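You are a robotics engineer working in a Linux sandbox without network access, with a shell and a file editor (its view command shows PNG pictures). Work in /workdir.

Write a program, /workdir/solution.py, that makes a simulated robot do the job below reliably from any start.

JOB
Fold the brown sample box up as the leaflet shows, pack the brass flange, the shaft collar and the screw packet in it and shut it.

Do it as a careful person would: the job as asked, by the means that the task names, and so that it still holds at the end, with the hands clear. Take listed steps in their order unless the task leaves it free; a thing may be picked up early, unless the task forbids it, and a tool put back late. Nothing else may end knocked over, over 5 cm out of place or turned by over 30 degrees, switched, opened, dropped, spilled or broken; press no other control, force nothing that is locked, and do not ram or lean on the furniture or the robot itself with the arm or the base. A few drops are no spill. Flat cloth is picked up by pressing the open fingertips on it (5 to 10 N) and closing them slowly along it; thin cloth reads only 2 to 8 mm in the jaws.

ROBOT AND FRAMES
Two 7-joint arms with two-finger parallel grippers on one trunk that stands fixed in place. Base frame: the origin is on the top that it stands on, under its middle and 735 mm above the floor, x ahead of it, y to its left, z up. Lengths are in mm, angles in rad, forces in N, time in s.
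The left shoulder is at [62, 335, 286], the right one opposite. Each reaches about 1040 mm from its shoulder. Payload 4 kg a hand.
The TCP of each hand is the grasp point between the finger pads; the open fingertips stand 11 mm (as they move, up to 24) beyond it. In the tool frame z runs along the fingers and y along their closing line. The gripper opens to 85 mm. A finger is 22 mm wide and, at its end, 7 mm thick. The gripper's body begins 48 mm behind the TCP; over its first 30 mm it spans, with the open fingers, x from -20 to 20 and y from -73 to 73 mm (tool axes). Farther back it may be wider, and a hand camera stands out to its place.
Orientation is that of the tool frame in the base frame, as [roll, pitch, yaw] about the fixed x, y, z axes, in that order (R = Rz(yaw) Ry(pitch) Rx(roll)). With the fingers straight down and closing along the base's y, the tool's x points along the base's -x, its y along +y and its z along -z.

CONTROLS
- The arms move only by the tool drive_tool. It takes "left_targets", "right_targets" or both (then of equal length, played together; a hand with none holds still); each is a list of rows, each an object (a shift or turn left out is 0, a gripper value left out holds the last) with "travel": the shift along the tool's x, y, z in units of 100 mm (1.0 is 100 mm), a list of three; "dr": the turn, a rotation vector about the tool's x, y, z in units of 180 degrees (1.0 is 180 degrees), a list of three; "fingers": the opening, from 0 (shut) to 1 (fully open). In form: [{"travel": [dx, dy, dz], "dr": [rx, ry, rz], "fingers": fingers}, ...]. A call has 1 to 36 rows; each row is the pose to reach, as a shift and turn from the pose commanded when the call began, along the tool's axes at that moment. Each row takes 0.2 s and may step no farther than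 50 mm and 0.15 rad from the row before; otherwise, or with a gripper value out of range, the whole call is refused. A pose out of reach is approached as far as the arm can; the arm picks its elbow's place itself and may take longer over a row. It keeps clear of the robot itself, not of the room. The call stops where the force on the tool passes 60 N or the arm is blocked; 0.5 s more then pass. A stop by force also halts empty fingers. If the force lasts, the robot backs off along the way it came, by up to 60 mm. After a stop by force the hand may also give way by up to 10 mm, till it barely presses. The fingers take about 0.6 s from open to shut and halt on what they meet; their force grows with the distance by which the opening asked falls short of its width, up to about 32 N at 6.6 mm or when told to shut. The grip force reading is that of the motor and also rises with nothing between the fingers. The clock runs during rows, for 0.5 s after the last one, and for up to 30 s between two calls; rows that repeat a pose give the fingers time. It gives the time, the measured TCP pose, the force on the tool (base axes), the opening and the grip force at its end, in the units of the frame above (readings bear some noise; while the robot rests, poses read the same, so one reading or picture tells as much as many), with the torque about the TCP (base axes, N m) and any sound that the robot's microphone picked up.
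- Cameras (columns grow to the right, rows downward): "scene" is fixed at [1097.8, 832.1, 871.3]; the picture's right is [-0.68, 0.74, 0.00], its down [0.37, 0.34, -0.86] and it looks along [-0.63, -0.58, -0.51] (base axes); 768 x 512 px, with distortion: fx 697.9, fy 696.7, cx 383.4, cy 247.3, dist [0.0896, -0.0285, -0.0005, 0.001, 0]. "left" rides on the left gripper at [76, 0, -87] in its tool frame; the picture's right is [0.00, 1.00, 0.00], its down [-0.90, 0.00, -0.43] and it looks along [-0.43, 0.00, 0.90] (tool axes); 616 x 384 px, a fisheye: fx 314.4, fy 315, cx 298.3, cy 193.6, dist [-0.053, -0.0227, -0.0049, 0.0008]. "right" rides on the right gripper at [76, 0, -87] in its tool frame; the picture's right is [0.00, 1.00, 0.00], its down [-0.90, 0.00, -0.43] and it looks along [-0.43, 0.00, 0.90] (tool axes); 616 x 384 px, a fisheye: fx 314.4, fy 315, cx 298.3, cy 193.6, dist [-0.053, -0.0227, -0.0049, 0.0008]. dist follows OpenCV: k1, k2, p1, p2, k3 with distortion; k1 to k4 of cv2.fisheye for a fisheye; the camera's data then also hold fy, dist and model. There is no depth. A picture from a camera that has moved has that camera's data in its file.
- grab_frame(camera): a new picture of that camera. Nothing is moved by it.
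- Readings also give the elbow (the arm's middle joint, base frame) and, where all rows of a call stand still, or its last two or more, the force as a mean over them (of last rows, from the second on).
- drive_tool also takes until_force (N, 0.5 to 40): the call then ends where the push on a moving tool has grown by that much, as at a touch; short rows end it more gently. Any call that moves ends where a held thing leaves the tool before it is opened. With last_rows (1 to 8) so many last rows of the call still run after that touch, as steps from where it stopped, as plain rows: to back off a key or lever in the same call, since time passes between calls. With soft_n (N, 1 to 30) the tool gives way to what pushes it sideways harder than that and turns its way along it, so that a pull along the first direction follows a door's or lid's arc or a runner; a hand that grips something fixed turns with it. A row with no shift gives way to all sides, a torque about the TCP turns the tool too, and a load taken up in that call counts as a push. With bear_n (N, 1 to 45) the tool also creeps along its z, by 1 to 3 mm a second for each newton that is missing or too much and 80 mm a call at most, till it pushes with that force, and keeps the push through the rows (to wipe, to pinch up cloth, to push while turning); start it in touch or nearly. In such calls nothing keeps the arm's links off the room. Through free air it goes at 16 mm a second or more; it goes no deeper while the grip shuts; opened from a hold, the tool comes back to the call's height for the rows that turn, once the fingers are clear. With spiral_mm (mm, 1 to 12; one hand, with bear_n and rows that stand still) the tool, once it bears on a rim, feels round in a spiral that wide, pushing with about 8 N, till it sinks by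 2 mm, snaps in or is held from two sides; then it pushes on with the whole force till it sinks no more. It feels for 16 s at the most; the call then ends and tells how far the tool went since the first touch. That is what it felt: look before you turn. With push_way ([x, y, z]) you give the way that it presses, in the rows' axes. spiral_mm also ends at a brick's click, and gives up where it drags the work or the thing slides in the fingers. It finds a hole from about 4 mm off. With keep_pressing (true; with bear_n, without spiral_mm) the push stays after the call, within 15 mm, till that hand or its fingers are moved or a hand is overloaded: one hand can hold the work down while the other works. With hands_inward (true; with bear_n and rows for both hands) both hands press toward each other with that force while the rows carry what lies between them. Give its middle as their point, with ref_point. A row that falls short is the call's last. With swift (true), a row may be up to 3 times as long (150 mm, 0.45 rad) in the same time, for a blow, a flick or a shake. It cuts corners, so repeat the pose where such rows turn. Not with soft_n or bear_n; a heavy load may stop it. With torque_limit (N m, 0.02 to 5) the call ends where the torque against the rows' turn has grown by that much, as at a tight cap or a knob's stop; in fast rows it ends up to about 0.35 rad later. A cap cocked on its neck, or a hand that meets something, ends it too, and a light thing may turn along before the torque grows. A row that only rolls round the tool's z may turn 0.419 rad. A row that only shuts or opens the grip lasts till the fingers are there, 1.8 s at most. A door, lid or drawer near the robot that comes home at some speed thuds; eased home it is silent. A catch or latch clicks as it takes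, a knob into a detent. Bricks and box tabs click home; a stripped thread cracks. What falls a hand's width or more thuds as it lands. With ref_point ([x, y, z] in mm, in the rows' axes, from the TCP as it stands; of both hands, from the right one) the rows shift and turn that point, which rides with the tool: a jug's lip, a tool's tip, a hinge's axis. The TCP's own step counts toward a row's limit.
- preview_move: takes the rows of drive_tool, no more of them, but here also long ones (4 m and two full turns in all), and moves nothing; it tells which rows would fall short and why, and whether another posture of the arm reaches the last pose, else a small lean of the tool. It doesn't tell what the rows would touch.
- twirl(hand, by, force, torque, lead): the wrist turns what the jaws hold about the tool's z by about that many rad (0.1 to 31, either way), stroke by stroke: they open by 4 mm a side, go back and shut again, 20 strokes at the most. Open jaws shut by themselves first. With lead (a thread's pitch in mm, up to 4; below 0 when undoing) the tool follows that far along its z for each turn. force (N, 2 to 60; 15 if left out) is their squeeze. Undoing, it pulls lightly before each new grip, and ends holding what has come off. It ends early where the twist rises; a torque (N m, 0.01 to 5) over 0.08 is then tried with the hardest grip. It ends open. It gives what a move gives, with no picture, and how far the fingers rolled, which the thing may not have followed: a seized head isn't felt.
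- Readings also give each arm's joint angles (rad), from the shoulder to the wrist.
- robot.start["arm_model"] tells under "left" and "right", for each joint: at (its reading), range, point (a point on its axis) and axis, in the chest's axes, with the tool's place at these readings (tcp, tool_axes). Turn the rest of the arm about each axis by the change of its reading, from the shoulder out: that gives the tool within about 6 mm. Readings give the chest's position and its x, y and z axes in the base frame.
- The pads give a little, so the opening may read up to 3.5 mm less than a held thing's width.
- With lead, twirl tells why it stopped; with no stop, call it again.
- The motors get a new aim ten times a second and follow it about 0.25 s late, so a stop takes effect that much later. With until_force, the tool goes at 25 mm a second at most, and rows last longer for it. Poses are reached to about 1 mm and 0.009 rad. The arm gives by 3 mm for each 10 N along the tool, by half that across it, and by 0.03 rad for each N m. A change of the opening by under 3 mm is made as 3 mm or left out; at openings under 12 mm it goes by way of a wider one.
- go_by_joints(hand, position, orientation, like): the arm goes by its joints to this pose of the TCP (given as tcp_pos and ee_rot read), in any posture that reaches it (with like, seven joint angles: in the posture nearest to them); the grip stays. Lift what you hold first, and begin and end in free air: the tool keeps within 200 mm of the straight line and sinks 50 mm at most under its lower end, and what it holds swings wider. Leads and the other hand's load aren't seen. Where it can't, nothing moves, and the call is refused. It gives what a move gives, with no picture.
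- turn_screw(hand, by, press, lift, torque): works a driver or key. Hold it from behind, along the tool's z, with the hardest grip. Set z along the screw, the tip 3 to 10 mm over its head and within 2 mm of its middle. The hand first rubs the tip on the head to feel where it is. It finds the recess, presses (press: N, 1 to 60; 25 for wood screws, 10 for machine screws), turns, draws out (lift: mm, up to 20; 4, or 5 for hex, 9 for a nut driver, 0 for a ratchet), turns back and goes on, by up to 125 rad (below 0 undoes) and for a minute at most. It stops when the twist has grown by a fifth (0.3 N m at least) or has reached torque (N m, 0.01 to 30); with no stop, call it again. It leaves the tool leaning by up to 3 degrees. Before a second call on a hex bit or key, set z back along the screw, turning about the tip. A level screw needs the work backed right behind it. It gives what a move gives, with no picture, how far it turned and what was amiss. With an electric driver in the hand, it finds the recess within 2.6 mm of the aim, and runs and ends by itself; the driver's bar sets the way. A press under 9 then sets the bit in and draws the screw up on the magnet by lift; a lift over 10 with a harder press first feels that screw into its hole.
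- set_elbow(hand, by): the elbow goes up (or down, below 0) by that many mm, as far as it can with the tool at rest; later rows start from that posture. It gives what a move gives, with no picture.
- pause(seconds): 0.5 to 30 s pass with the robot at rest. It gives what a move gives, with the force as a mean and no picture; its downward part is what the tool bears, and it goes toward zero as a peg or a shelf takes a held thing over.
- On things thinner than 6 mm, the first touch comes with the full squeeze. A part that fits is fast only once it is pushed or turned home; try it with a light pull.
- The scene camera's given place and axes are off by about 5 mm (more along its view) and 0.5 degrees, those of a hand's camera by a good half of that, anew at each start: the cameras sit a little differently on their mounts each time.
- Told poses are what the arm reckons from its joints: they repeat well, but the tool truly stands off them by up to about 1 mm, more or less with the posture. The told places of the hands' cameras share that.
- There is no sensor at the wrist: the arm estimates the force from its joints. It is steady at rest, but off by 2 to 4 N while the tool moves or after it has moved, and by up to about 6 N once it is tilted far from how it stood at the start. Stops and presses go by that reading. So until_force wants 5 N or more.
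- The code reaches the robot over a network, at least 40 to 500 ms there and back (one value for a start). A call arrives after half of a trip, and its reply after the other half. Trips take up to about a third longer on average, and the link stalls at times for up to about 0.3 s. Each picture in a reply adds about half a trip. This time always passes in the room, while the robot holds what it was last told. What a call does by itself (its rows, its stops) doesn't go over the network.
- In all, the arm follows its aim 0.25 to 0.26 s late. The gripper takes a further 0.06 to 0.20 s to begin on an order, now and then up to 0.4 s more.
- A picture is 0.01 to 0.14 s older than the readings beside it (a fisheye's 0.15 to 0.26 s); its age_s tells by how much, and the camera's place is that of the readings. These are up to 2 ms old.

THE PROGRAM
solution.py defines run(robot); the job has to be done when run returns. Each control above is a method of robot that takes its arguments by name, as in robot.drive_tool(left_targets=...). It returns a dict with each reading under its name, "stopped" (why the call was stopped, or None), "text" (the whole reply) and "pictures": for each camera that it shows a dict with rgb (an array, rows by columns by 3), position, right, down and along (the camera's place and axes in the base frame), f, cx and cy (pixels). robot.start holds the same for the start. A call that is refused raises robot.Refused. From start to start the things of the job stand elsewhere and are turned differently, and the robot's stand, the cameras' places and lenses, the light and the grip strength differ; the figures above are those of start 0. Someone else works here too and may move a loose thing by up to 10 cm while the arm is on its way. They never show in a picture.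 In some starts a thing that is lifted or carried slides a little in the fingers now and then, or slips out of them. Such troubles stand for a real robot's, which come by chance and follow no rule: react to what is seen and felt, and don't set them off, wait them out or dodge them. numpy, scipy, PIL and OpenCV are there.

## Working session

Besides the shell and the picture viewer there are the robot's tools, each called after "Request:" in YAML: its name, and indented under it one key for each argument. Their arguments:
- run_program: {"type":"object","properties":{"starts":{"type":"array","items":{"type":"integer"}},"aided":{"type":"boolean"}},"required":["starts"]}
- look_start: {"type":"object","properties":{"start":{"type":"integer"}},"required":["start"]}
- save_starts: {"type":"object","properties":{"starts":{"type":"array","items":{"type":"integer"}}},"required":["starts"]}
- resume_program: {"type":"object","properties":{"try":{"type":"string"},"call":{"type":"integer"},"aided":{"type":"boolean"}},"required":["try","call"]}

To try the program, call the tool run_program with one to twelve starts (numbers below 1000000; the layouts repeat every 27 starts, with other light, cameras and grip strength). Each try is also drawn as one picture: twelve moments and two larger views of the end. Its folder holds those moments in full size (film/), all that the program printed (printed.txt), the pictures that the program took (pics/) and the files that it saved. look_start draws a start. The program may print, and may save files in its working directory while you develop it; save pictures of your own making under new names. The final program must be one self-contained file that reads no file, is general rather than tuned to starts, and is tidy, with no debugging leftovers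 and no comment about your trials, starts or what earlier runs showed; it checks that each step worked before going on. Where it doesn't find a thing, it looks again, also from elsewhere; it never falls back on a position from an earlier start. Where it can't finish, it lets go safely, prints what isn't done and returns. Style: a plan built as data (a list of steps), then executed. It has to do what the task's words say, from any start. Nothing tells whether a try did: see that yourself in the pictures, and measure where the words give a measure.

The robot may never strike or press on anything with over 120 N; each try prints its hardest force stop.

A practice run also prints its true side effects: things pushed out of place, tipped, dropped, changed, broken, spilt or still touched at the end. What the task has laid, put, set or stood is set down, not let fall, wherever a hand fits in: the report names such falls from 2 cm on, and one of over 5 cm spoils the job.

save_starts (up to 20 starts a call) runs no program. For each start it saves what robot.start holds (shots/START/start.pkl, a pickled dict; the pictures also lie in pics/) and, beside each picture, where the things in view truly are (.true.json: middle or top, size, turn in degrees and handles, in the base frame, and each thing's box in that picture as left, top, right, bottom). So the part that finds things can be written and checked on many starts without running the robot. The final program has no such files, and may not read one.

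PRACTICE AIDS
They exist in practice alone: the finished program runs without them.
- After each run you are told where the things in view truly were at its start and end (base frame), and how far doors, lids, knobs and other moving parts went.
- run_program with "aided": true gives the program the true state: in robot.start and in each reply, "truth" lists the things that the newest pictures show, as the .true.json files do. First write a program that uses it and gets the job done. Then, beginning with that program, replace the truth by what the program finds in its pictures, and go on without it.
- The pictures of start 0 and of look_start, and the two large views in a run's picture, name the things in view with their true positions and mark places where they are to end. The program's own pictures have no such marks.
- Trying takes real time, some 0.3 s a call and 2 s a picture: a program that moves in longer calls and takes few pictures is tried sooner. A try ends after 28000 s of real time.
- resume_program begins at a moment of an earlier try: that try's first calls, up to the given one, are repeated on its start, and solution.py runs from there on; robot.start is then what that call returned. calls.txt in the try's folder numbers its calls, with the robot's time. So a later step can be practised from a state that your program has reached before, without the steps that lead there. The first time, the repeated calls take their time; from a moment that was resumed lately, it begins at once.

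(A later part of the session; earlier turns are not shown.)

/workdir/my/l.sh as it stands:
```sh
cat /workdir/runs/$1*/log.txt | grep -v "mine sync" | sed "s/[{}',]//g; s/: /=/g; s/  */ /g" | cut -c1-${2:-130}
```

Request:
run_program:
  starts: [91,92,93,94,95,98,99,100,101,102,103,104]
  aided: true

```text
start 91: the program ran to its end; ended at 962 s after 440 calls; force stops 0; side effects: none; picture: runs/086_start91/film.png
truly, at the start (base frame, mm): brown sample box middle [170.0, -23.0, 2.0], turned 117.0 degrees; brass flange middle [177.0, -236.0, 9.0], turned 18.0 degrees; brown sample box inside top [168.0, -24.0, 3.0], turned 117.0 degrees; shaft collar middle [44.0, -241.0, 9.0], turned 72.0 degrees; screw packet middle [155.0, 224.0, 9.0], turned 149.0 degrees; brown sample box inner wall middle [291.0, 39.0, 2.0], turned to -0.0 degrees (shut 90.0, open 0.0); brown sample box wall top middle [268.0, 27.0, 2.0], turned to -0.0 degrees (shut 90.0, open 0.0); brown sample box left front ear middle [292.0, -71.0, 2.0], turned to -0.0 degrees (shut 90.0, open 0.0); brown sample box front wall middle [245.0, 16.0, 2.0], turned to -0.0 degrees (shut 90.0, open 0.0); brown sample box right front ear middle [202.0, 105.0, 2.0], turned to -0.0 degrees (shut 90.0, open 0.0); brown sample box left side middle [215.0, -111.0, 2.0], turned to -0.0 degrees (shut 90.0, open 0.0); brown sample box right side middle [125.0, 66.0, 2.0], turned to -0.0 degrees (shut 90.0, open 0.0); brown sample box left back ear middle [140.0, -149.0, 2.0], turned to 0.0 degrees (shut 90.0, open 0.0)
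truly, at the end (base frame, mm): brown sample box wall top middle [245.0, 219.0, 46.0], turned to 93.3 degrees (shut 90.0, open 0.0); folded blue t-shirt middle [118.0, 764.0, 29.0], turned 91.0 degrees; brown sample box front wall middle [246.0, 222.0, 24.0], turned to 89.4 degrees (shut 90.0, open 0.0); brown sample box lid flap middle [245.0, 211.0, 29.0], turned to 87.0 degrees (shut 90.0, open 0.0)
truly, parts that move: brown sample box inner wall turns from 90 (shut) to 0 (open) degrees: -0 at the start, -2.7 to 109.4 on the way, 85.8 at the end; brown sample box wall top turns from 90 (shut) to 0 (open) degrees: -0 at the start, -0 to 97.3 on the way, 93.3 at the end; brown sample box left front ear turns from 90 (shut) to 0 (open) degrees: -0 at the start, -53 to 168.4 on the way, 89.6 at the end; brown sample box front wall turns from 90 (shut) to 0 (open) degrees: -0 at the start, -0 to 90.6 on the way, 89.4 at the end; brown sample box right front ear turns from 90 (shut) to 0 (open) degrees: -0 at the start, -60.5 to 164.1 on the way, 89.6 at the end; brown sample box left side turns from 90 (shut) to 0 (open) degrees: -0 at the start, -0 to 152.8 on the way, 89.8 at the end; brown sample box right side turns from 90 (shut) to 0 (open) degrees: -0 at the start, -0 to 155 on the way, 90.3 at the end; brown sample box left back ear turns from 90 (shut) to 0 (open) degrees: 0 at the start, -52.9 to 165.8 on the way, 87.2 at the end
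Trying to fold the left lid wing: the right hand was stopped: stopped in row 6 (right hand): the arm was blocked (hand on something outside); the commanded pose is now the measured one.
The box is folded, packed and shut.

start 92: the program ran to its end; ended at 985 s after 444 calls; force stops 0; side effects: none; picture: runs/086_start92/film.png
truly, at the start (base frame, mm): brown sample box middle [156.0, 25.0, 2.0], turned 55.0 degrees; brass flange middle [90.0, -173.0, 9.0], turned -165.0 degrees; brown sample box inside top [155.0, 26.0, 3.0], turned 55.0 degrees; shaft collar middle [191.0, -219.0, 9.0], turned 92.0 degrees; screw packet middle [161.0, 295.0, 9.0], turned -165.0 degrees; brown sample box right front ear middle [284.0, 55.0, 2.0], turned to -0.0 degrees (shut 90.0, open 0.0); brown sample box inner wall middle [267.0, -54.0, 2.0], turned to -0.0 degrees (shut 90.0, open 0.0); brown sample box right side middle [214.0, 106.0, 2.0], turned to -0.0 degrees (shut 90.0, open 0.0); brown sample box wall top middle [246.0, -39.0, 2.0], turned to -0.0 degrees (shut 90.0, open 0.0); brown sample box front wall middle [225.0, -24.0, 2.0], turned to -0.0 degrees (shut 90.0, open 0.0); brown sample box right back ear middle [145.0, 154.0, 2.0], turned to 0.0 degrees (shut 90.0, open 0.0); brown sample box left front ear middle [170.0, -106.0, 2.0], turned to -0.0 degrees (shut 90.0, open 0.0); brown sample box back wall middle [88.0, 73.0, 2.0], turned to -0.0 degrees (shut 90.0, open 0.0); brown sample box right lid wing middle [72.0, 193.0, 2.0], turned to 0.0 degrees (shut 90.0, open 0.0)
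truly, at the end (base frame, mm): brown sample box middle [120.0, -101.0, 2.0], turned -64.0 degrees; brown sample box inside top [122.0, -100.0, 3.0], turned -64.0 degrees
truly, parts that move: brown sample box right front ear turns from 90 (shut) to 0 (open) degrees: -0 at the start, -65.6 to 163.7 on the way, 89.6 at the end; brown sample box inner wall turns from 90 (shut) to 0 (open) degrees: -0 at the start, -1.2 to 128.2 on the way, 86.1 at the end; brown sample box right side turns from 90 (shut) to 0 (open) degrees: -0 at the start, -0 to 156.6 on the way, 90.1 at the end; brown sample box wall top turns from 90 (shut) to 0 (open) degrees: -0 at the start, -0 to 95.8 on the way, 93 at the end; brown sample box front wall turns from 90 (shut) to 0 (open) degrees: -0 at the start, -0.1 to 90.7 on the way, 89.4 at the end; brown sample box right back ear turns from 90 (shut) to 0 (open) degrees: 0 at the start, -65.6 to 167.2 on the way, 89.4 at the end; brown sample box left front ear turns from 90 (shut) to 0 (open) degrees: -0 at the start, -52.3 to 164.9 on the way, 89.6 at the end; brown sample box back wall turns from 90 (shut) to 0 (open) degrees: -0 at the start, -1.1 to 89.4 on the way, 87.3 at the end
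Trying to fold the right side: the screw packet is not rightly in the fingers.
The box is folded, packed and shut.

start 93: the program ran to its end; ended at 1271 s after 499 calls; force stops 0; side effects: none; picture: runs/086_start93/film.png
truly, at the start (base frame, mm): brown sample box middle [57.0, -186.0, 2.0], turned -88.0 degrees; brass flange middle [186.0, -14.0, 9.0], turned 20.0 degrees; brown sample box inside top [58.0, -186.0, 3.0], turned -88.0 degrees; shaft collar middle [81.0, -37.0, 9.0], turned -78.0 degrees; screw packet middle [23.0, -464.0, 9.0], turned -78.0 degrees; leaflet middle [322.0, -548.0, 133.0], turned -77.0 degrees; brown sample box left lid wing middle [219.0, -92.0, 2.0], turned to 0.0 degrees (shut 90.0, open 0.0); brown sample box lid flap middle [294.0, -178.0, 2.0], turned to 0.0 degrees (shut 90.0, open 0.0); brown sample box lid middle [220.0, -180.0, 2.0], turned to -0.0 degrees (shut 90.0, open 0.0); brown sample box left back ear middle [137.0, -84.0, 2.0], turned to 0.0 degrees (shut 90.0, open 0.0); brown sample box back wall middle [141.0, -183.0, 2.0], turned to -0.0 degrees (shut 90.0, open 0.0); brown sample box right lid wing middle [226.0, -269.0, 2.0], turned to 0.0 degrees (shut 90.0, open 0.0); brown sample box left side middle [53.0, -87.0, 2.0], turned to -0.0 degrees (shut 90.0, open 0.0)
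truly, at the end (base frame, mm): brown sample box middle [259.0, -61.0, 2.0], turned 161.0 degrees; brass flange middle [293.0, -89.0, 12.0], turned 45.0 degrees; brown sample box inside top [259.0, -62.0, 3.0], turned 161.0 degrees; shaft collar middle [216.0, -62.0, 12.0], turned -51.0 degrees; screw packet middle [128.0, -599.0, 9.0], turned 59.0 degrees; leaflet middle [322.0, -548.0, 133.0], turned -77.0 degrees; brown sample box lid flap middle [184.0, -286.0, 2.0], turned to 0.4 degrees (shut 90.0, open 0.0); brown sample box left lid wing middle [290.0, -246.0, 2.0], turned to 0.3 degrees (shut 90.0, open 0.0); brown sample box lid middle [207.0, -215.0, 2.0], turned to -0.0 degrees (shut 90.0, open 0.0); brown sample box right lid wing middle [123.0, -190.0, 2.0], turned to 0.6 degrees (shut 90.0, open 0.0); folded blue t-shirt middle [32.0, -1014.0, 29.0], turned -89.0 degrees
truly, parts that move: brown sample box left lid wing turns from 90 (shut) to 0 (open) degrees: 0 at the start, 0 to 0.4 on the way, 0.3 at the end; brown sample box lid flap turns from 90 (shut) to 0 (open) degrees: 0 at the start, 0 to 0.5 on the way, 0.4 at the end; brown sample box lid turns from 90 (shut) to 0 (open) degrees: -0 at the start, -0.3 to 0.1 on the way, -0 at the end; brown sample box left back ear turns from 90 (shut) to 0 (open) degrees: 0 at the start, -59 to 166.2 on the way, 87.3 at the end; brown sample box back wall turns from 90 (shut) to 0 (open) degrees: -0 at the start, -1 to 0.4 on the way, 0 at the end; brown sample box right lid wing turns from 90 (shut) to 0 (open) degrees: 0 at the start, 0 to 0.7 on the way, 0.6 at the end; brown sample box left side turns from 90 (shut) to 0 (open) degrees: -0 at the start, -0 to 154.6 on the way, 91.7 at the end; brown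 sample box right back ear turns from 90 (shut) to 0 (open) degrees: 0 at the start, -58.4 to 165.9 on the way, 87.3 at the end
Trying to pack the screw packet: no free way for the right hand.
Trying to pack the screw packet: no free way for the right hand.
Trying to pack the screw packet: no free way for the right hand.
Trying to pack the screw packet: no free way for the right hand.
Trying to pack the screw packet: no free way for the right hand.
Trying to pack the screw packet: no free way for the right hand.
Not done: pack the screw packet; fold the right lid wing; fold the left lid wing; fold the lid flap; fold the lid's crease; fold the lid; take the hands away

start 94: the program ran to its end; ended at 851 s after 415 calls; force stops 0; side effects: none; picture: runs/086_start94/film.png
truly, at the start (base frame, mm): brown sample box middle [193.0, 44.0, 2.0], turned 75.0 degrees; brass flange middle [202.0, -171.0, 9.0], turned -125.0 degrees; brown sample box inside top [191.0, 44.0, 3.0], turned 75.0 degrees; shaft collar middle [33.0, -203.0, 9.0], turned 30.0 degrees; screw packet middle [210.0, 239.0, 9.0], turned 148.0 degrees; brown sample box right front ear middle [303.0, 116.0, 2.0], turned to -0.0 degrees (shut 90.0, open 0.0); brown sample box inner wall middle [324.0, 8.0, 2.0], turned to -0.0 degrees (shut 90.0, open 0.0); brown sample box wall top middle [299.0, 15.0, 2.0], turned to -0.0 degrees (shut 90.0, open 0.0); brown sample box front wall middle [274.0, 21.0, 2.0], turned to -0.0 degrees (shut 90.0, open 0.0); brown sample box left front ear middle [250.0, -75.0, 2.0], turned to -0.0 degrees (shut 90.0, open 0.0); brown sample box right side middle [219.0, 139.0, 2.0], turned to -0.0 degrees (shut 90.0, open 0.0); brown sample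 box left side middle [167.0, -52.0, 2.0], turned to -0.0 degrees (shut 90.0, open 0.0)
truly, at the end (base frame, mm): brown sample box wall top middle [243.0, 218.0, 46.0], turned to 93.6 degrees (shut 90.0, open 0.0); folded blue t-shirt middle [168.0, 814.0, 29.0], turned 91.0 degrees; brown sample box front wall middle [243.0, 221.0, 24.0], turned to 89.4 degrees (shut 90.0, open 0.0); brown sample box lid flap middle [242.0, 209.0, 29.0], turned to 87.0 degrees (shut 90.0, open 0.0)
truly, parts that move: brown sample box right front ear turns from 90 (shut) to 0 (open) degrees: -0 at the start, -52.2 to 165.4 on the way, 89.6 at the end; brown sample box inner wall turns from 90 (shut) to 0 (open) degrees: -0 at the start, -3.1 to 109.6 on the way, 85.5 at the end; brown sample box wall top turns from 90 (shut) to 0 (open) degrees: -0 at the start, -0 to 97.8 on the way, 93.6 at the end; brown sample box front wall turns from 90 (shut) to 0 (open) degrees: -0 at the start, -0.2 to 90.6 on the way, 89.4 at the end; brown sample box left front ear turns from 90 (shut) to 0 (open) degrees: -0 at the start, -58.1 to 166.3 on the way, 89.6 at the end; brown sample box right side turns from 90 (shut) to 0 (open) degrees: -0 at the start, -0 to 152.5 on the way, 89.9 at the end; brown sample box left side turns from 90 (shut) to 0 (open) degrees: -0 at the start, -0 to 154.3 on the way, 90.2 at the end; brown sample box right back ear turns from 90 (shut) to 0 (open) degrees: 0 at the start, -52.1 to 165.8 on the way, 89.4 at the end
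The box is folded, packed and shut.

start 95: the program ran to its end; ended at 835 s after 410 calls; force stops 0; side effects: none; picture: runs/086_start95/film.png
truly, at the start (base frame, mm): brown sample box middle [211.0, 14.0, 2.0], turned 83.0 degrees; brass flange middle [303.0, -251.0, 9.0], turned 180.0 degrees; brown sample box inside top [209.0, 14.0, 3.0], turned 83.0 degrees; shaft collar middle [155.0, -135.0, 9.0], turned -57.0 degrees; screw packet middle [175.0, 335.0, 9.0], turned 123.0 degrees; brown sample box right front ear middle [308.0, 102.0, 2.0], turned to -0.0 degrees (shut 90.0, open 0.0); brown sample box inner wall middle [345.0, -2.0, 2.0], turned to -0.0 degrees (shut 90.0, open 0.0); brown sample box left front ear middle [285.0, -94.0, 2.0], turned to -0.0 degrees (shut 90.0, open 0.0); brown sample box wall top middle [320.0, 1.0, 2.0], turned to -0.0 degrees (shut 90.0, open 0.0); brown sample box front wall middle [294.0, 4.0, 2.0], turned to -0.0 degrees (shut 90.0, open 0.0); brown sample box right side middle [222.0, 113.0, 2.0], turned to -0.0 degrees (shut 90.0, open 0.0); brown sample box left side middle [199.0, -84.0, 2.0], turned to -0.0 degrees (shut 90.0, open 0.0)
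truly, at the end (base frame, mm): brown sample box middle [241.0, -160.0, 2.0], turned 4.0 degrees; brown sample box inside top [240.0, -158.0, 3.0], turned 4.0 degrees; brown sample box wall top middle [245.0, -218.0, 46.0], turned to 92.9 degrees (shut 90.0, open 0.0); brown sample box front wall middle [245.0, -221.0, 24.0], turned to 89.4 degrees (shut 90.0, open 0.0); brown sample box inner wall middle [245.0, -214.0, 24.0], turned to 86.2 degrees (shut 90.0, open 0.0); brown sample box lid flap middle [244.0, -210.0, 29.0], turned to 86.7 degrees (shut 90.0, open 0.0)
truly, parts that move: brown sample box right front ear turns from 90 (shut) to 0 (open) degrees: -0 at the start, -58.9 to 165.2 on the way, 89.6 at the end; brown sample box inner wall turns from 90 (shut) to 0 (open) degrees: -0 at the start, -1.6 to 127.9 on the way, 86.2 at the end; brown sample box left front ear turns from 90 (shut) to 0 (open) degrees: -0 at the start, -53.4 to 168.4 on the way, 89.6 at the end; brown sample box wall top turns from 90 (shut) to 0 (open) degrees: -0 at the start, -0 to 95.8 on the way, 92.9 at the end; brown sample box front wall turns from 90 (shut) to 0 (open) degrees: -0 at the start, -0.2 to 90.7 on the way, 89.4 at the end; brown sample box right side turns from 90 (shut) to 0 (open) degrees: -0 at the start, -0 to 154.5 on the way, 90.5 at the end; brown sample box left side turns from 90 (shut) to 0 (open) degrees: -0 at the start, -0 to 152.9 on the way, 89.8 at the end; brown sample box left back ear turns from 90 (shut) to 0 (open) degrees: 0 at the start, -53.4 to 165.6 on the way, 89.4 at the end
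The box is folded, packed and shut.

start 98: the program ran to its end; ended at 1196 s after 575 calls; force stops 0; side effects: none; picture: runs/086_start98/film.png
truly, at the start (base frame, mm): brown sample box middle [157.0, 58.0, 2.0], turned 108.0 degrees; brass flange middle [77.0, -240.0, 9.0], turned -173.0 degrees; brown sample box inside top [155.0, 58.0, 3.0], turned 108.0 degrees; shaft collar middle [213.0, -161.0, 9.0], turned 129.0 degrees; screw packet middle [199.0, 295.0, 9.0], turned -118.0 degrees; brown sample box inner wall middle [286.0, 100.0, 2.0], turned to 0.0 degrees (shut 90.0, open 0.0); brown sample box wall top middle [262.0, 92.0, 2.0], turned to -0.0 degrees (shut 90.0, open 0.0); brown sample box right front ear middle [209.0, 179.0, 2.0], turned to -0.0 degrees (shut 90.0, open 0.0); brown sample box front wall middle [237.0, 84.0, 2.0], turned to -0.0 degrees (shut 90.0, open 0.0); brown sample box left front ear middle [269.0, -9.0, 2.0], turned to -0.0 degrees (shut 90.0, open 0.0); brown sample box right side middle [126.0, 153.0, 2.0], turned to -0.0 degrees (shut 90.0, open 0.0)
truly, at the end (base frame, mm): brown sample box middle [283.0, -187.0, 2.0], turned -51.0 degrees; brass flange middle [271.0, -146.0, 12.0], turned 76.0 degrees; brown sample box inside top [285.0, -186.0, 3.0], turned -51.0 degrees; shaft collar middle [292.0, -334.0, 9.0], turned 105.0 degrees; screw packet middle [311.0, 416.0, 9.0], turned -150.0 degrees; brown sample box right front ear middle [267.0, -261.0, 23.0], turned to 88.2 degrees (shut 90.0, open 0.0); brown sample box right side middle [331.0, -246.0, 24.0], turned to 91.7 degrees (shut 90.0, open 0.0); brown sample box inner wall middle [223.0, -235.0, 48.0], turned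 to 71.9 degrees (shut 90.0, open 0.0); brown sample box wall top middle [208.0, -247.0, 35.0], turned to 39.5 degrees (shut 90.0, open 0.0); brown sample box front wall middle [222.0, -236.0, 17.0], turned to 41.4 degrees (shut 90.0, open 0.0); brown sample box right back ear middle [361.0, -189.0, 23.0], turned to 87.0 degrees (shut 90.0, open 0.0); brown sample box left front ear middle [208.0, -187.0, 23.0], turned to 88.4 degrees (shut 90.0, open 0.0); brown sample box left side middle [236.0, -128.0, 24.0], turned to 91.9 degrees (shut 90.0, open 0.0); brown sample box back wall middle [349.0, -134.0, 2.0], turned to 0.0 degrees (shut 90.0, open 0.0); brown sample box left back ear middle [298.0, -111.0, 23.0], turned to 88.0 degrees (shut 90.0, open 0.0); brown sample box right lid wing middle [468.0, -153.0, 2.0], turned to 0.1 degrees (shut 90.0, open 0.0)
truly, parts that move: brown sample box inner wall turns from 90 (shut) to 0 (open) degrees: 0 at the start, -2 to 129.7 on the way, 71.9 at the end; brown sample box wall top turns from 90 (shut) to 0 (open) degrees: -0 at the start, -0 to 72.5 on the way, 39.5 at the end; brown sample box right front ear turns from 90 (shut) to 0 (open) degrees: -0 at the start, -55.4 to 165.6 on the way, 88.2 at the end; brown sample box front wall turns from 90 (shut) to 0 (open) degrees: -0 at the start, -0.2 to 90.7 on the way, 41.4 at the end; brown sample box left front ear turns from 90 (shut) to 0 (open) degrees: -0 at the start, -56.8 to 167.5 on the way, 88.4 at the end; brown sample box right side turns from 90 (shut) to 0 (open) degrees: -0 at the start, -0 to 153.5 on the way, 91.7 at the end; brown sample box left side turns from 90 (shut) to 0 (open) degrees: -0 at the start, -0 to 153.9 on the way, 91.9 at the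 end; brown sample box back wall turns from 90 (shut) to 0 (open) degrees: -0 at the start, -1.1 to 0.7 on the way, 0 at the end
Trying to pack the brass flange: the box has been moved.
Trying to pack the brass flange: the box has been moved.
Trying to pack the shaft collar: the box has been moved.
Trying to pack the shaft collar: the box has been moved.
Trying to pack the shaft collar: the box has been moved.
Trying to pack the shaft collar: the box has been moved.
Trying to pack the shaft collar: the box has been moved.
Trying to pack the shaft collar: the box has been moved.
Not done: pack the shaft collar; pack the screw packet; fold the right lid wing; fold the left lid wing; fold the lid flap; fold the lid's crease; fold the lid; take the hands away

start 99: the program ran to its end; ended at 1031 s after 467 calls; force stops 0; side effects: none; picture: runs/086_start99/film.png
truly, at the start (base frame, mm): brown sample box middle [167.0, -32.0, 2.0], turned -94.0 degrees; brass flange middle [112.0, 118.0, 9.0], turned 113.0 degrees; brown sample box inside top [169.0, -32.0, 3.0], turned -94.0 degrees; shaft collar middle [292.0, 191.0, 9.0], turned -118.0 degrees; screw packet middle [99.0, -224.0, 9.0], turned -67.0 degrees; leaflet middle [361.0, -432.0, 133.0], turned -82.0 degrees; brown sample box right lid wing middle [326.0, -132.0, 2.0], turned to 0.0 degrees (shut 90.0, open 0.0); brown sample box lid flap middle [404.0, -49.0, 2.0], turned to 0.0 degrees (shut 90.0, open 0.0); brown sample box lid middle [330.0, -44.0, 2.0], turned to -0.0 degrees (shut 90.0, open 0.0); brown sample box right back ear middle [243.0, -137.0, 2.0], turned to 0.0 degrees (shut 90.0, open 0.0); brown sample box left lid wing middle [339.0, 44.0, 2.0], turned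 to 0.0 degrees (shut 90.0, open 0.0); brown sample box back wall middle [251.0, -38.0, 2.0], turned to -0.0 degrees (shut 90.0, open 0.0); brown sample box left back ear middle [258.0, 60.0, 2.0], turned to 0.0 degrees (shut 90.0, open 0.0); brown sample box right side middle [160.0, -131.0, 2.0], turned to -0.0 degrees (shut 90.0, open 0.0); brown sample box left side middle [174.0, 67.0, 2.0], turned to -0.0 degrees (shut 90.0, open 0.0)
truly, at the end (base frame, mm): leaflet middle [361.0, -432.0, 133.0], turned -82.0 degrees
truly, parts that move: brown sample box right lid wing turns from 90 (shut) to 0 (open) degrees: 0 at the start, 0 to 166.6 on the way, 90.8 at the end; brown sample box lid flap turns from 90 (shut) to 0 (open) degrees: 0 at the start, 0 to 137.2 on the way, 86.6 at the end; brown sample box lid turns from 90 (shut) to 0 (open) degrees: -0 at the start, -0.1 to 92.9 on the way, 92.9 at the end; brown sample box right back ear turns from 90 (shut) to 0 (open) degrees: 0 at the start, -60.3 to 167.7 on the way, 86.3 at the end; brown sample box left lid wing turns from 90 (shut) to 0 (open) degrees: 0 at the start, 0 to 166.9 on the way, 90.5 at the end; brown sample box back wall turns from 90 (shut) to 0 (open) degrees: -0 at the start, -1.2 to 90 on the way, 87.2 at the end; brown sample box left back ear turns from 90 (shut) to 0 (open) degrees: 0 at the start, -57.1 to 167.7 on the way, 89.4 at the end; brown sample box right side turns from 90 (shut) to 0 (open) degrees: -0 at the start, -0 to 155 on the way, 91.2 at the end
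Trying to fold the left lid wing: the left lid wing stands at 1 degrees only.
The box is folded, packed and shut.

start 100: the program ran to its end; ended at 1693 s after 635 calls; force stops 0; side effects: none; picture: runs/086_start100/film.png
truly, at the start (base frame, mm): brown sample box middle [82.0, -190.0, 2.0], turned 95.0 degrees; brass flange middle [155.0, -334.0, 9.0], turned 129.0 degrees; brown sample box inside top [80.0, -190.0, 3.0], turned 95.0 degrees; shaft collar middle [251.0, -347.0, 9.0], turned 70.0 degrees; screw packet middle [238.0, 190.0, 9.0], turned 24.0 degrees; brown sample box left front ear middle [177.0, -281.0, 2.0], turned to -0.0 degrees (shut 90.0, open 0.0)
truly, at the end (base frame, mm): brown sample box inside top [220.0, 159.0, 3.0], turned 177.0 degrees; folded blue t-shirt middle [168.0, 714.0, 29.0], turned 91.0 degrees; folded blue t-shirt middle [161.0, 722.0, 9.0], turned 89.0 degrees; brown sample box wall top middle [223.0, 220.0, 46.0], turned to 93.1 degrees (shut 90.0, open 0.0); brown sample box front wall middle [223.0, 223.0, 24.0], turned to 89.4 degrees (shut 90.0, open 0.0)
truly, parts that move: brown sample box left front ear turns from 90 (shut) to 0 (open) degrees: -0 at the start, -54.7 to 165.9 on the way, 89.6 at the end; brown sample box right front ear turns from 90 (shut) to 0 (open) degrees: -0 at the start, -68.1 to 166.8 on the way, 89.6 at the end; brown sample box inner wall turns from 90 (shut) to 0 (open) degrees: 0 at the start, -3 to 109.8 on the way, 85.9 at the end; brown sample box wall top turns from 90 (shut) to 0 (open) degrees: -0 at the start, -0 to 98.1 on the way, 93.1 at the end; brown sample box front wall turns from 90 (shut) to 0 (open) degrees: -0 at the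 start, -0 to 90.6 on the way, 89.4 at the end; brown sample box right side turns from 90 (shut) to 0 (open) degrees: -0 at the start, -0 to 157.4 on the way, 90 at the end; brown sample box left side turns from 90 (shut) to 0 (open) degrees: -0 at the start, -0 to 153.3 on the way, 89.7 at the end; brown sample box back wall turns from 90 (shut) to 0 (open) degrees: -0 at the start, -0.3 to 88.2 on the way, 87.2 at the end
Trying to pack the shaft collar: no free way for the right hand.
Trying to pack the screw packet: the screw packet is not rightly in the fingers.
Trying to fold the left lid wing: the right hand was stopped: stopped in row 3 (left hand): the arm was blocked (arm near the other arm); the commanded pose is now the measured one.
Trying to fold the lid flap: the right hand was stopped: stopped in row 3 (left hand): the arm was blocked (arm near the other arm); the commanded pose is now the measured one.
The box is folded, packed and shut.

start 101: the program ran to its end; ended at 527 s after 212 calls; force stops 0; side effects: sample flange on the floor; sample flange was dropped, not set down; brass flange was let fall 70 cm into its place; picture: runs/086_start101/film.png
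truly, at the start (base frame, mm): brown sample box middle [234.0, -3.0, 2.0], turned 85.0 degrees; brass flange middle [256.0, -243.0, 9.0], turned 132.0 degrees; brown sample box inside top [232.0, -3.0, 3.0], turned 85.0 degrees; shaft collar middle [142.0, -176.0, 9.0], turned -160.0 degrees; screw packet middle [85.0, 182.0, 9.0], turned 123.0 degrees; brown sample box inner wall middle [369.0, -16.0, 2.0], turned to -0.0 degrees (shut 90.0, open 0.0); brown sample box right front ear middle [329.0, 87.0, 2.0], turned to -0.0 degrees (shut 90.0, open 0.0); brown sample box wall top middle [344.0, -13.0, 2.0], turned to -0.0 degrees (shut 90.0, open 0.0); brown sample box front wall middle [318.0, -11.0, 2.0], turned to -0.0 degrees (shut 90.0, open 0.0); brown sample box right side middle [243.0, 95.0, 2.0], turned to -0.0 degrees (shut 90.0, open 0.0); brown sample box left front ear middle [311.0, -110.0, 2.0], turned to -0.0 degrees (shut 90.0, open 0.0); brown sample box left side middle [225.0, -102.0, 2.0], turned to -0.0 degrees (shut 90.0, open 0.0); brown sample box right back ear middle [160.0, 103.0, 2.0], turned to 0.0 degrees (shut 90.0, open 0.0); brown sample box back wall middle [150.0, 4.0, 2.0], turned to -0.0 degrees (shut 90.0, open 0.0); brown sample box left back ear middle [142.0, -94.0, 2.0], turned to 0.0 degrees (shut 90.0, open 0.0)
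truly, at the end (base frame, mm): brown sample box middle [234.0, -3.0, 2.0], turned 85.0 degrees; brown sample box inside top [232.0, -3.0, 3.0], turned 85.0 degrees; shaft collar middle [142.0, -176.0, 9.0], turned -160.0 degrees; screw packet middle [85.0, 182.0, 9.0], turned 123.0 degrees; folded blue t-shirt middle [168.0, 814.0, 29.0], turned 91.0 degrees
truly, parts that move: brown sample box inner wall turns from 90 (shut) to 0 (open) degrees: -0 at the start, -0 to -0 on the way, -0 at the end; brown sample box right front ear turns from 90 (shut) to 0 (open) degrees: -0 at the start, -0 to -0 on the way, -0 at the end; brown sample box wall top turns from 90 (shut) to 0 (open) degrees: -0 at the start, -0 to -0 on the way, -0 at the end; brown sample box front wall turns from 90 (shut) to 0 (open) degrees: -0 at the start, -0 to -0 on the way, -0 at the end; brown sample box right side turns from 90 (shut) to 0 (open) degrees: -0 at the start, -0 to -0 on the way, -0 at the end; brown sample box left front ear turns from 90 (shut) to 0 (open) degrees: -0 at the start, -0 to -0 on the way, -0 at the end; brown sample box left side turns from 90 (shut) to 0 (open) degrees: -0 at the start, -0 to -0 on the way, -0 at the end; brown sample box right back ear turns from 90 (shut) to 0 (open) degrees: 0 at the start, 0 to 0 on the way, 0 at the end
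Trying to fold the right side: the brass flange is not to be seen.
Trying to fold the right side: the brass flange is not to be seen.
Trying to fold the right side: the brass flange is not to be seen.
Trying to fold the right side: the brass flange is not to be seen.
Trying to fold the right side: the brass flange is not to be seen.
Trying to fold the right side: the brass flange is not to be seen.
Not done: fold the right side; fold the left side; fold the right front ear; fold the left front ear; fold the right back ear; fold the left back ear; fold the front wall; fold the inner wall; pack the brass flange; pack the shaft collar; pack the screw packet; fold the right lid wing; fold the left lid wing; fold the lid flap; fold the lid's crease; fold the lid; take the hands away

start 102: the program ran to its end; ended at 925 s after 430 calls; force stops 0; side effects: none; picture: runs/086_start102/film.png
truly, at the start (base frame, mm): brown sample box middle [151.0, 53.0, 2.0], turned 109.0 degrees; brass flange middle [304.0, -223.0, 9.0], turned 86.0 degrees; brown sample box inside top [150.0, 52.0, 3.0], turned 109.0 degrees; shaft collar middle [366.0, -55.0, 9.0], turned -151.0 degrees; screw packet middle [210.0, 301.0, 9.0], turned 135.0 degrees; brown sample box left front ear middle [266.0, -12.0, 2.0], turned to -0.0 degrees (shut 90.0, open 0.0); brown sample box left side middle [184.0, -41.0, 2.0], turned to -0.0 degrees (shut 90.0, open 0.0); brown sample box inner wall middle [279.0, 98.0, 2.0], turned to 0.0 degrees (shut 90.0, open 0.0); brown sample box right front ear middle [200.0, 175.0, 2.0], turned to -0.0 degrees (shut 90.0, open 0.0); brown sample box wall top middle [255.0, 89.0, 2.0], turned to -0.0 degrees (shut 90.0, open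 0.0)
truly, at the end (base frame, mm): brown sample box wall top middle [263.0, 219.0, 46.0], turned to 93.0 degrees (shut 90.0, open 0.0); brown sample box front wall middle [263.0, 223.0, 24.0], turned to 89.4 degrees (shut 90.0, open 0.0); brown sample box lid flap middle [263.0, 211.0, 30.0], turned to 87.5 degrees (shut 90.0, open 0.0); brown sample box inner wall middle [263.0, 215.0, 24.0], turned to 86.0 degrees (shut 90.0, open 0.0)
truly, parts that move: brown sample box left front ear turns from 90 (shut) to 0 (open) degrees: -0 at the start, -53.5 to 167.3 on the way, 89.6 at the end; brown sample box left side turns from 90 (shut) to 0 (open) degrees: -0 at the start, -0 to 152.9 on the way, 90 at the end; brown sample box inner wall turns from 90 (shut) to 0 (open) degrees: 0 at the start, 0 to 137.1 on the way, 86 at the end; brown sample box right front ear turns from 90 (shut) to 0 (open) degrees: -0 at the start, -44.4 to 165.9 on the way, 89.6 at the end; brown sample box wall top turns from 90 (shut) to 0 (open) degrees: -0 at the start, -0.6 to 95.8 on the way, 93 at the end; brown sample box front wall turns from 90 (shut) to 0 (open) degrees: -0 at the start, -0.2 to 90.7 on the way, 89.4 at the end; brown sample box right side turns from 90 (shut) to 0 (open) degrees: -0 at the start, -0 to 150.4 on the way, 90.5 at the end; brown sample box left back ear turns from 90 (shut) to 0 (open) degrees: 0 at the start, -53.5 to 166.3 on the way, 87.6 at the end
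Trying to pack the brass flange: the brass flange is not rightly in the fingers.
The box is folded, packed and shut.

start 103: the program ran to its end; ended at 927 s after 426 calls; force stops 0; side effects: none; picture: runs/086_start103/film.png
truly, at the start (base frame, mm): brown sample box middle [132.0, -32.0, 2.0], turned -97.0 degrees; brass flange middle [8.0, 232.0, 9.0], turned -176.0 degrees; brown sample box inside top [134.0, -32.0, 3.0], turned -97.0 degrees; shaft collar middle [147.0, 130.0, 9.0], turned 36.0 degrees; screw packet middle [98.0, -224.0, 9.0], turned -134.0 degrees; brown sample box lid flap middle [368.0, -60.0, 2.0], turned to 0.0 degrees (shut 90.0, open 0.0); brown sample box right lid wing middle [287.0, -139.0, 2.0], turned to 0.0 degrees (shut 90.0, open 0.0); brown sample box lid middle [295.0, -51.0, 2.0], turned to -0.0 degrees (shut 90.0, open 0.0); brown sample box left lid wing middle [308.0, 36.0, 2.0], turned to 0.0 degrees (shut 90.0, open 0.0); brown sample box back wall middle [216.0, -42.0, 2.0], turned to -0.0 degrees (shut 90.0, open 0.0); brown sample box right back ear middle [204.0, -140.0, 2.0], turned to 0.0 degrees (shut 90.0, open 0.0); brown sample box left back ear middle [227.0, 56.0, 2.0], turned to 0.0 degrees (shut 90.0, open 0.0); leaflet middle [338.0, -448.0, 133.0], turned -89.0 degrees; brown sample box right side middle [121.0, -131.0, 2.0], turned to -0.0 degrees (shut 90.0, open 0.0)
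truly, at the end (base frame, mm): leaflet middle [338.0, -448.0, 133.0], turned -89.0 degrees
truly, parts that move: brown sample box lid flap turns from 90 (shut) to 0 (open) degrees: 0 at the start, 0 to 136.6 on the way, 85.7 at the end; brown sample box right lid wing turns from 90 (shut) to 0 (open) degrees: 0 at the start, 0 to 166 on the way, 90.3 at the end; brown sample box lid turns from 90 (shut) to 0 (open) degrees: -0 at the start, -0.4 to 96.8 on the way, 93.9 at the end; brown sample box left lid wing turns from 90 (shut) to 0 (open) degrees: 0 at the start, 0 to 167.9 on the way, 90.8 at the end; brown sample box back wall turns from 90 (shut) to 0 (open) degrees: -0 at the start, -1.2 to 89.4 on the way, 87.2 at the end; brown sample box right back ear turns from 90 (shut) to 0 (open) degrees: 0 at the start, -56.8 to 166.4 on the way, 89.4 at the end; brown sample box left back ear turns from 90 (shut) to 0 (open) degrees: 0 at the start, -54.3 to 166.4 on the way, 89.4 at the end; brown sample box right side turns from 90 (shut) to 0 (open) degrees: -0 at the start, -0 to 153.9 on the way, 91.4 at the end
Trying to fold the left lid wing: the left lid wing stands at -0 degrees only.
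The box is folded, packed and shut.

start 104: the program ran to its end; ended at 856 s after 427 calls; force stops 0; side effects: none; picture: runs/086_start104/film.png
truly, at the start (base frame, mm): brown sample box middle [211.0, -60.0, 2.0], turned 77.0 degrees; brass flange middle [200.0, -281.0, 9.0], turned -177.0 degrees; brown sample box inside top [210.0, -60.0, 3.0], turned 77.0 degrees; shaft collar middle [158.0, -194.0, 9.0], turned -60.0 degrees; screw packet middle [114.0, 215.0, 9.0], turned 27.0 degrees; brown sample box right front ear middle [318.0, 16.0, 2.0], turned to -0.0 degrees (shut 90.0, open 0.0); brown sample box inner wall middle [343.0, -91.0, 2.0], turned to -0.0 degrees (shut 90.0, open 0.0); brown sample box wall top middle [318.0, -85.0, 2.0], turned to -0.0 degrees (shut 90.0, open 0.0); brown sample box front wall middle [293.0, -79.0, 2.0], turned to -0.0 degrees (shut 90.0, open 0.0); brown sample box right side middle [234.0, 36.0, 2.0], turned to -0.0 degrees (shut 90.0, open 0.0); brown sample box left front ear middle [273.0, -176.0, 2.0], turned to -0.0 degrees (shut 90.0, open 0.0); brown sample box right back ear middle [153.0, 55.0, 2.0], turned to 0.0 degrees (shut 90.0, open 0.0); brown sample box left side middle [188.0, -157.0, 2.0], turned to -0.0 degrees (shut 90.0, open 0.0); brown sample box back wall middle [129.0, -41.0, 2.0], turned to -0.0 degrees (shut 90.0, open 0.0)
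truly, at the end (base frame, mm): brown sample box wall top middle [243.0, 220.0, 46.0], turned to 92.9 degrees (shut 90.0, open 0.0); brown sample box front wall middle [243.0, 223.0, 24.0], turned to 89.4 degrees (shut 90.0, open 0.0); folded blue t-shirt middle [168.0, 814.0, 29.0], turned 91.0 degrees; brown sample box lid flap middle [242.0, 212.0, 28.0], turned to 86.4 degrees (shut 90.0, open 0.0)
truly, parts that move: brown sample box right front ear turns from 90 (shut) to 0 (open) degrees: -0 at the start, -50.2 to 167.2 on the way, 89.6 at the end; brown sample box inner wall turns from 90 (shut) to 0 (open) degrees: -0 at the start, -1.6 to 129.1 on the way, 86.2 at the end; brown sample box wall top turns from 90 (shut) to 0 (open) degrees: -0 at the start, -0 to 95.8 on the way, 92.9 at the end; brown sample box front wall turns from 90 (shut) to 0 (open) degrees: -0 at the start, -0 to 90.7 on the way, 89.4 at the end; brown sample box right side turns from 90 (shut) to 0 (open) degrees: -0 at the start, -0 to 152 on the way, 90.6 at the end; brown sample box left front ear turns from 90 (shut) to 0 (open) degrees: -0 at the start, -53.9 to 167 on the way, 89.6 at the end; brown sample box right back ear turns from 90 (shut) to 0 (open) degrees: 0 at the start, -50.2 to 167.8 on the way, 89.4 at the end; brown sample box left side turns from 90 (shut) to 0 (open) degrees: -0 at the start, -0 to 153 on the way, 90.1 at the end
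Trying to pack the brass flange: the brass flange is not rightly in the fingers.
The box is folded, packed and shut.
```

```bash
cd /workdir; sh my/l.sh 086_start101 170 | head -50; echo; sh my/l.sh 086_start98 170 | sed -n '/fold the front wall/,$p' | head -70
```

```text
unfold the arms [call 0 t=0 real=3]
 go_by_joints left [-0.58 0.11 0.03 1.7 0.0 1.34 -0.61]
 JOINTS 6 right [0.85 0.14 1.04 1.74 -0.12 1.33 -2.93]
 go_by_joints right [-0.56 0.11 0.06 1.7 -0.0 1.34 -0.6]
find the blank and the items [call 8 t=24 real=21]
 find 20 v5 flange [ 262. -244. 0.] err [ 6. -1.] 
 find 20 v5 collar [ 146. -178. 0.] err [ 4. -2.] 
 find 20 v5 packet [ 91.5 178.7 33.7] err [ 6.5 -3.3] 0.6900672912597656
 survey [239. -4.1 84.8] err [ 5. -1.1 -0.2] 383/14/0.23
check the cameras [call 20 t=52 real=61]
 cal [235.7 -2.9 84.8] err [ 1.7 0.1 -0.2] 314/32/0.24 209/3/0.30 161/4/0.45 45/14/1.93 29/3/4.01 123/15/0.77 122/9/0.79 1361/43/0.17 [-1.13 0.22 2.17 -0.14 0.01 -0.03] [
choose where to fold [call 33 t=83 real=92]
fold the right side [call 33 t=83 real=288]
 transfer 33 flange right lean 10 w 28 [ 262. -244. 30.] -> [ 350. -320. 90.]
 find 36 v10 flange [ 258. -242. 0.] err [2. 1.] 
 grip 40 right 29.3 40.5 [ 255.2 -243.3 11.1] [1.5 -1.8 -1.9]
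 HEARD 45 heard=thud
 true 
 mine fmax 4
 TROUBLE 66 the brass flange is not to be seen
 loc 73 v22 [235.2 -2.9 84.9] err [ 1.2 0.1 -0.1] moved 0.6 393/2/0.18
 loc 101 v34 [235.1 -2.6 84.9] err [ 1.1 0.4 -0.1] moved 0.3 392/1/0.19
 loc 129 v46 [235.9 -3. 84.9] err [ 1.9 -0. -0.1] moved 1.0 391/2/0.20
 loc 158 v58 [235.4 -2.9 84.8] err [ 1.4 0.1 -0.2] moved 0.7 383/1/0.19
 loc 188 v70 [235.6 -2.8 84.9] err [ 1.6 0.2 -0.1] moved 0.3 383/0/0.19

fold the front wall [call 200 t=475 real=823]
 way 200 1 right margin 29
 loc 206 v52 [256.9 64.8 19.5] err [-1.1 0.8 -0.5] moved 2.0 160/9/0.25
 loc 220 v55 [257.2 65.5 20.2] err [-0.8 0.5 0.2] moved 1.9 252/12/0.28 252/14/0.28
 true iw=19 wt=6 fw=51 rfe=88 lfe=88 rs=91 ls=91 lbe=88 rbe=87 
 mine ls=92 lfe=92 lbe=89 rs=92 rfe=90 rbe=90 fw=51 wt=14 iw=11 fmax 32
fold the inner wall [call 220 t=533 real=893]
 way 220 1 right margin 26
 loc 224 v57 [257.3 65.2 20.1] err [-0.7 0.2 0.1] moved 0.3 259/11/0.29
 STOP 232 drive_tool stopped in row 4 (right hand)=the held thing left the tool; the commanded pose is now the
 loc 248 v60 [257. 66.4 20.2] err [-1. 1.4 0.2] moved 1.2 205/32/0.25 204/32/0.25
 true iw=75 wt=40 fw=56 rfe=88 lfe=88 rs=91 ls=91 lbe=88 rbe=87 
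 mine ls=92 lfe=92 lbe=89 rs=92 rfe=90 rbe=90 fw=88 wt=91 iw=88 fmax 42
pack the brass flange [call 248 t=574 real=944]
 transfer 248 flange right lean 0 w 28 [ 291. -479.3 0. ] -> [212.7 68.3 20.2]
 find 250 v61 flange [ 291. -481.3 0. ] err [1. 0.7] 
 grip 253 right 29.6 29.1 [ 291.6 -481.5 9.1] [0.4 0.1 -1.2]
 STOP 257 drive_tool stopped in row 1 (right hand)=the held thing left the tool; the commanded pose is now the
 gone 260 v63 [(25 78) (1 45)] [-13. -6.6 -4.8] [array([254.4 -69.7 35. ])]
 TROUBLE 261 the box has been moved
 loc 282 v69 [269.6 72.8 24.7] err [-0.4 -0.2 -0.3] moved 18.1 266/86/0.28 268/84/0.30 309/49/0.25
 find 304 v79 flange [254. -70. 0.] err [0. 0.] 
pack the brass flange [call 304 t=694 real=1055]
 transfer 304 flange left lean 0 w 28 [254. -70. 285.] -> [225.2 71.1 24.7]
 find 307 v80 flange [254. -70. 0.] err [0. 0.] 
 grip 310 left 30.0 29.3 [254.4 -70. 9.7] [0.4 0.5 0.3]
 there 316 v82 [(23 11) (3 0)] [-0.4 -0.2 0.7] [array([249.8 -49.9 23.3])]
 gone 319 v84 [(10 73) (38 15)] [ 6.6 -9.2 2.7] [array([225.2 71.1 60.3])]
 TROUBLE 320 the box has been moved
 STOP 322 drive_tool stopped in row 15 (left hand)=the force on the tool changed by as much as was asked; the 
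 loc 335 v88 [279.7 -34.3 1.9] err [-0.3 0.7 -0.1] moved 121.8 24/308/95.96 281/19/0.30
 find 337 v89 flange [254. -70. 0.] err [0. 0.] 
pack the brass flange [call 337 t=755 real=1111]
 transfer 337 flange right lean 20 w 28 [254. -70. 75.] -> [238.1 -18.6 1.9]
 find 340 v90 flange [252. -70. 0.] err [-2. 0.] 
 grip 343 right 29.6 28.8 [249.9 -77.2 13. ] [-0.5 -1.4 0.6]
 there 349 v92 [(170 19) (28 2)] [-0.3 0.7 -0.1] [array([249.7 -77.2 28.2])]
 there 352 v94 [(176 6) (59 12)] [-0.3 0.7 -0.1] [array([231.2 -18.9 64.4])]
 find 358 v95 flange [239.2 -16.9 0. ] err [0.2 2.1] 
 loc 360 v97 [279.6 -34.3 2.2] err [-0.4 0.7 0.2] moved 0.7 252/21/0.34
pack the shaft collar [call 360 t=779 real=1140]
 transfer 360 collar right lean 10 w 40 [ 288.6 -339.9 0. ] -> [320.9 -15.7 182.2]
 find 362 v98 collar [ 288.6 -339.9 0. ] err [-1.4 0.1] 
 grip 365 right 39.6 28.6 [ 285.9 -339.6 6.8] [-0.9 -0.8 -1.5]
 gone 371 v100 [(82 125) (0 8)] [ 2.6 -8.3 -2.8] [array([ 330.1 -148.5 19.4])]
 TROUBLE 372 the box has been moved
 loc 394 v106 [276.8 -25.5 5.1] err [-0.2 0.5 0.1] moved 11.8 224/91/0.32 155/142/1.02 284/56/0.23
 find 396 v107 collar [ 288.8 -337.9 0. ] err [-0.2 2.1] 
pack the shaft collar [call 396 t=846 real=1199]
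 transfer 396 collar right lean 10 w 40 [ 288.8 -337.9 0. ] -> [317.1 -4.8 185.1]
 find 398 v108 collar [ 286.8 -337.9 0. ] err [-2.2 2.1] 
 grip 401 right 39.6 28.8 [ 283.4 -338.2 7.8] [-1.1 2.3 -1.7]
 gone 407 v110 [(77 21) (0 14)] [ 0.8 -4.5 -0.9] [array([ 327.7 -141.1 21.6])]
 TROUBLE 408 the box has been moved
 STOP 409 drive_tool stopped in row 15 (right hand)=the force on the tool changed by as much as was asked; the
 loc 437 v118 [276. -20.3 6.4] err [-0. 0.7 0.4] moved 6.3 227/91/0.31 150/141/1.07 285/85/0.23 309/45/0.22
 find 439 v119 collar [ 288.9 -335.9 0. ] err [-2.1 2.1] 
pack the shaft collar [call 439 t=935 real=1270]
 transfer 439 collar right lean 10 w 40 [ 288.9 -335.9 0. ] -> [315.8 1.3 186.4]
 find 441 v120 collar [ 288.9 -335.9 0. ] err [-2.1 2.1] 
 grip 444 right 38.4 29.0 [ 285.6 -335.8 7.3] [-1.9 0.7 -1.6]
 gone 450 v122 [(33 26) (0 13)] [ 1. -3.3 -1.6] [array([ 327.2 -135.7 22.6])]
 TROUBLE 451 the box has been moved
 loc 482 v130 [274.9 -16.5 7.8] err [-0.1 0.5 -0.2] moved 5.3 235/116/0.29 134/133/1.01 293/81/0.22 329/69/0.20
 find 484 v131 collar [ 289. -335.9 0. ] err [-2. 0.1] 
pack the shaft collar [call 484 t=1030 real=1349]
 transfer 484 collar right lean 10 w 40 [ 289. -335.9 0. ] -> [314.2 6.1 187.8]
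 find 486 v132 collar [ 291. -333.9 0. ] err [0. 2.1] 
 grip 489 right 38.8 29.0 [ 287.5 -334.1 6.6] [-0.6 1.2 -0.4]
 gone 495 v134 [(7 63) (0 5)] [ 2.9 -6.5 -2.2] [array([ 329.2 -126.8 19.6])]
```

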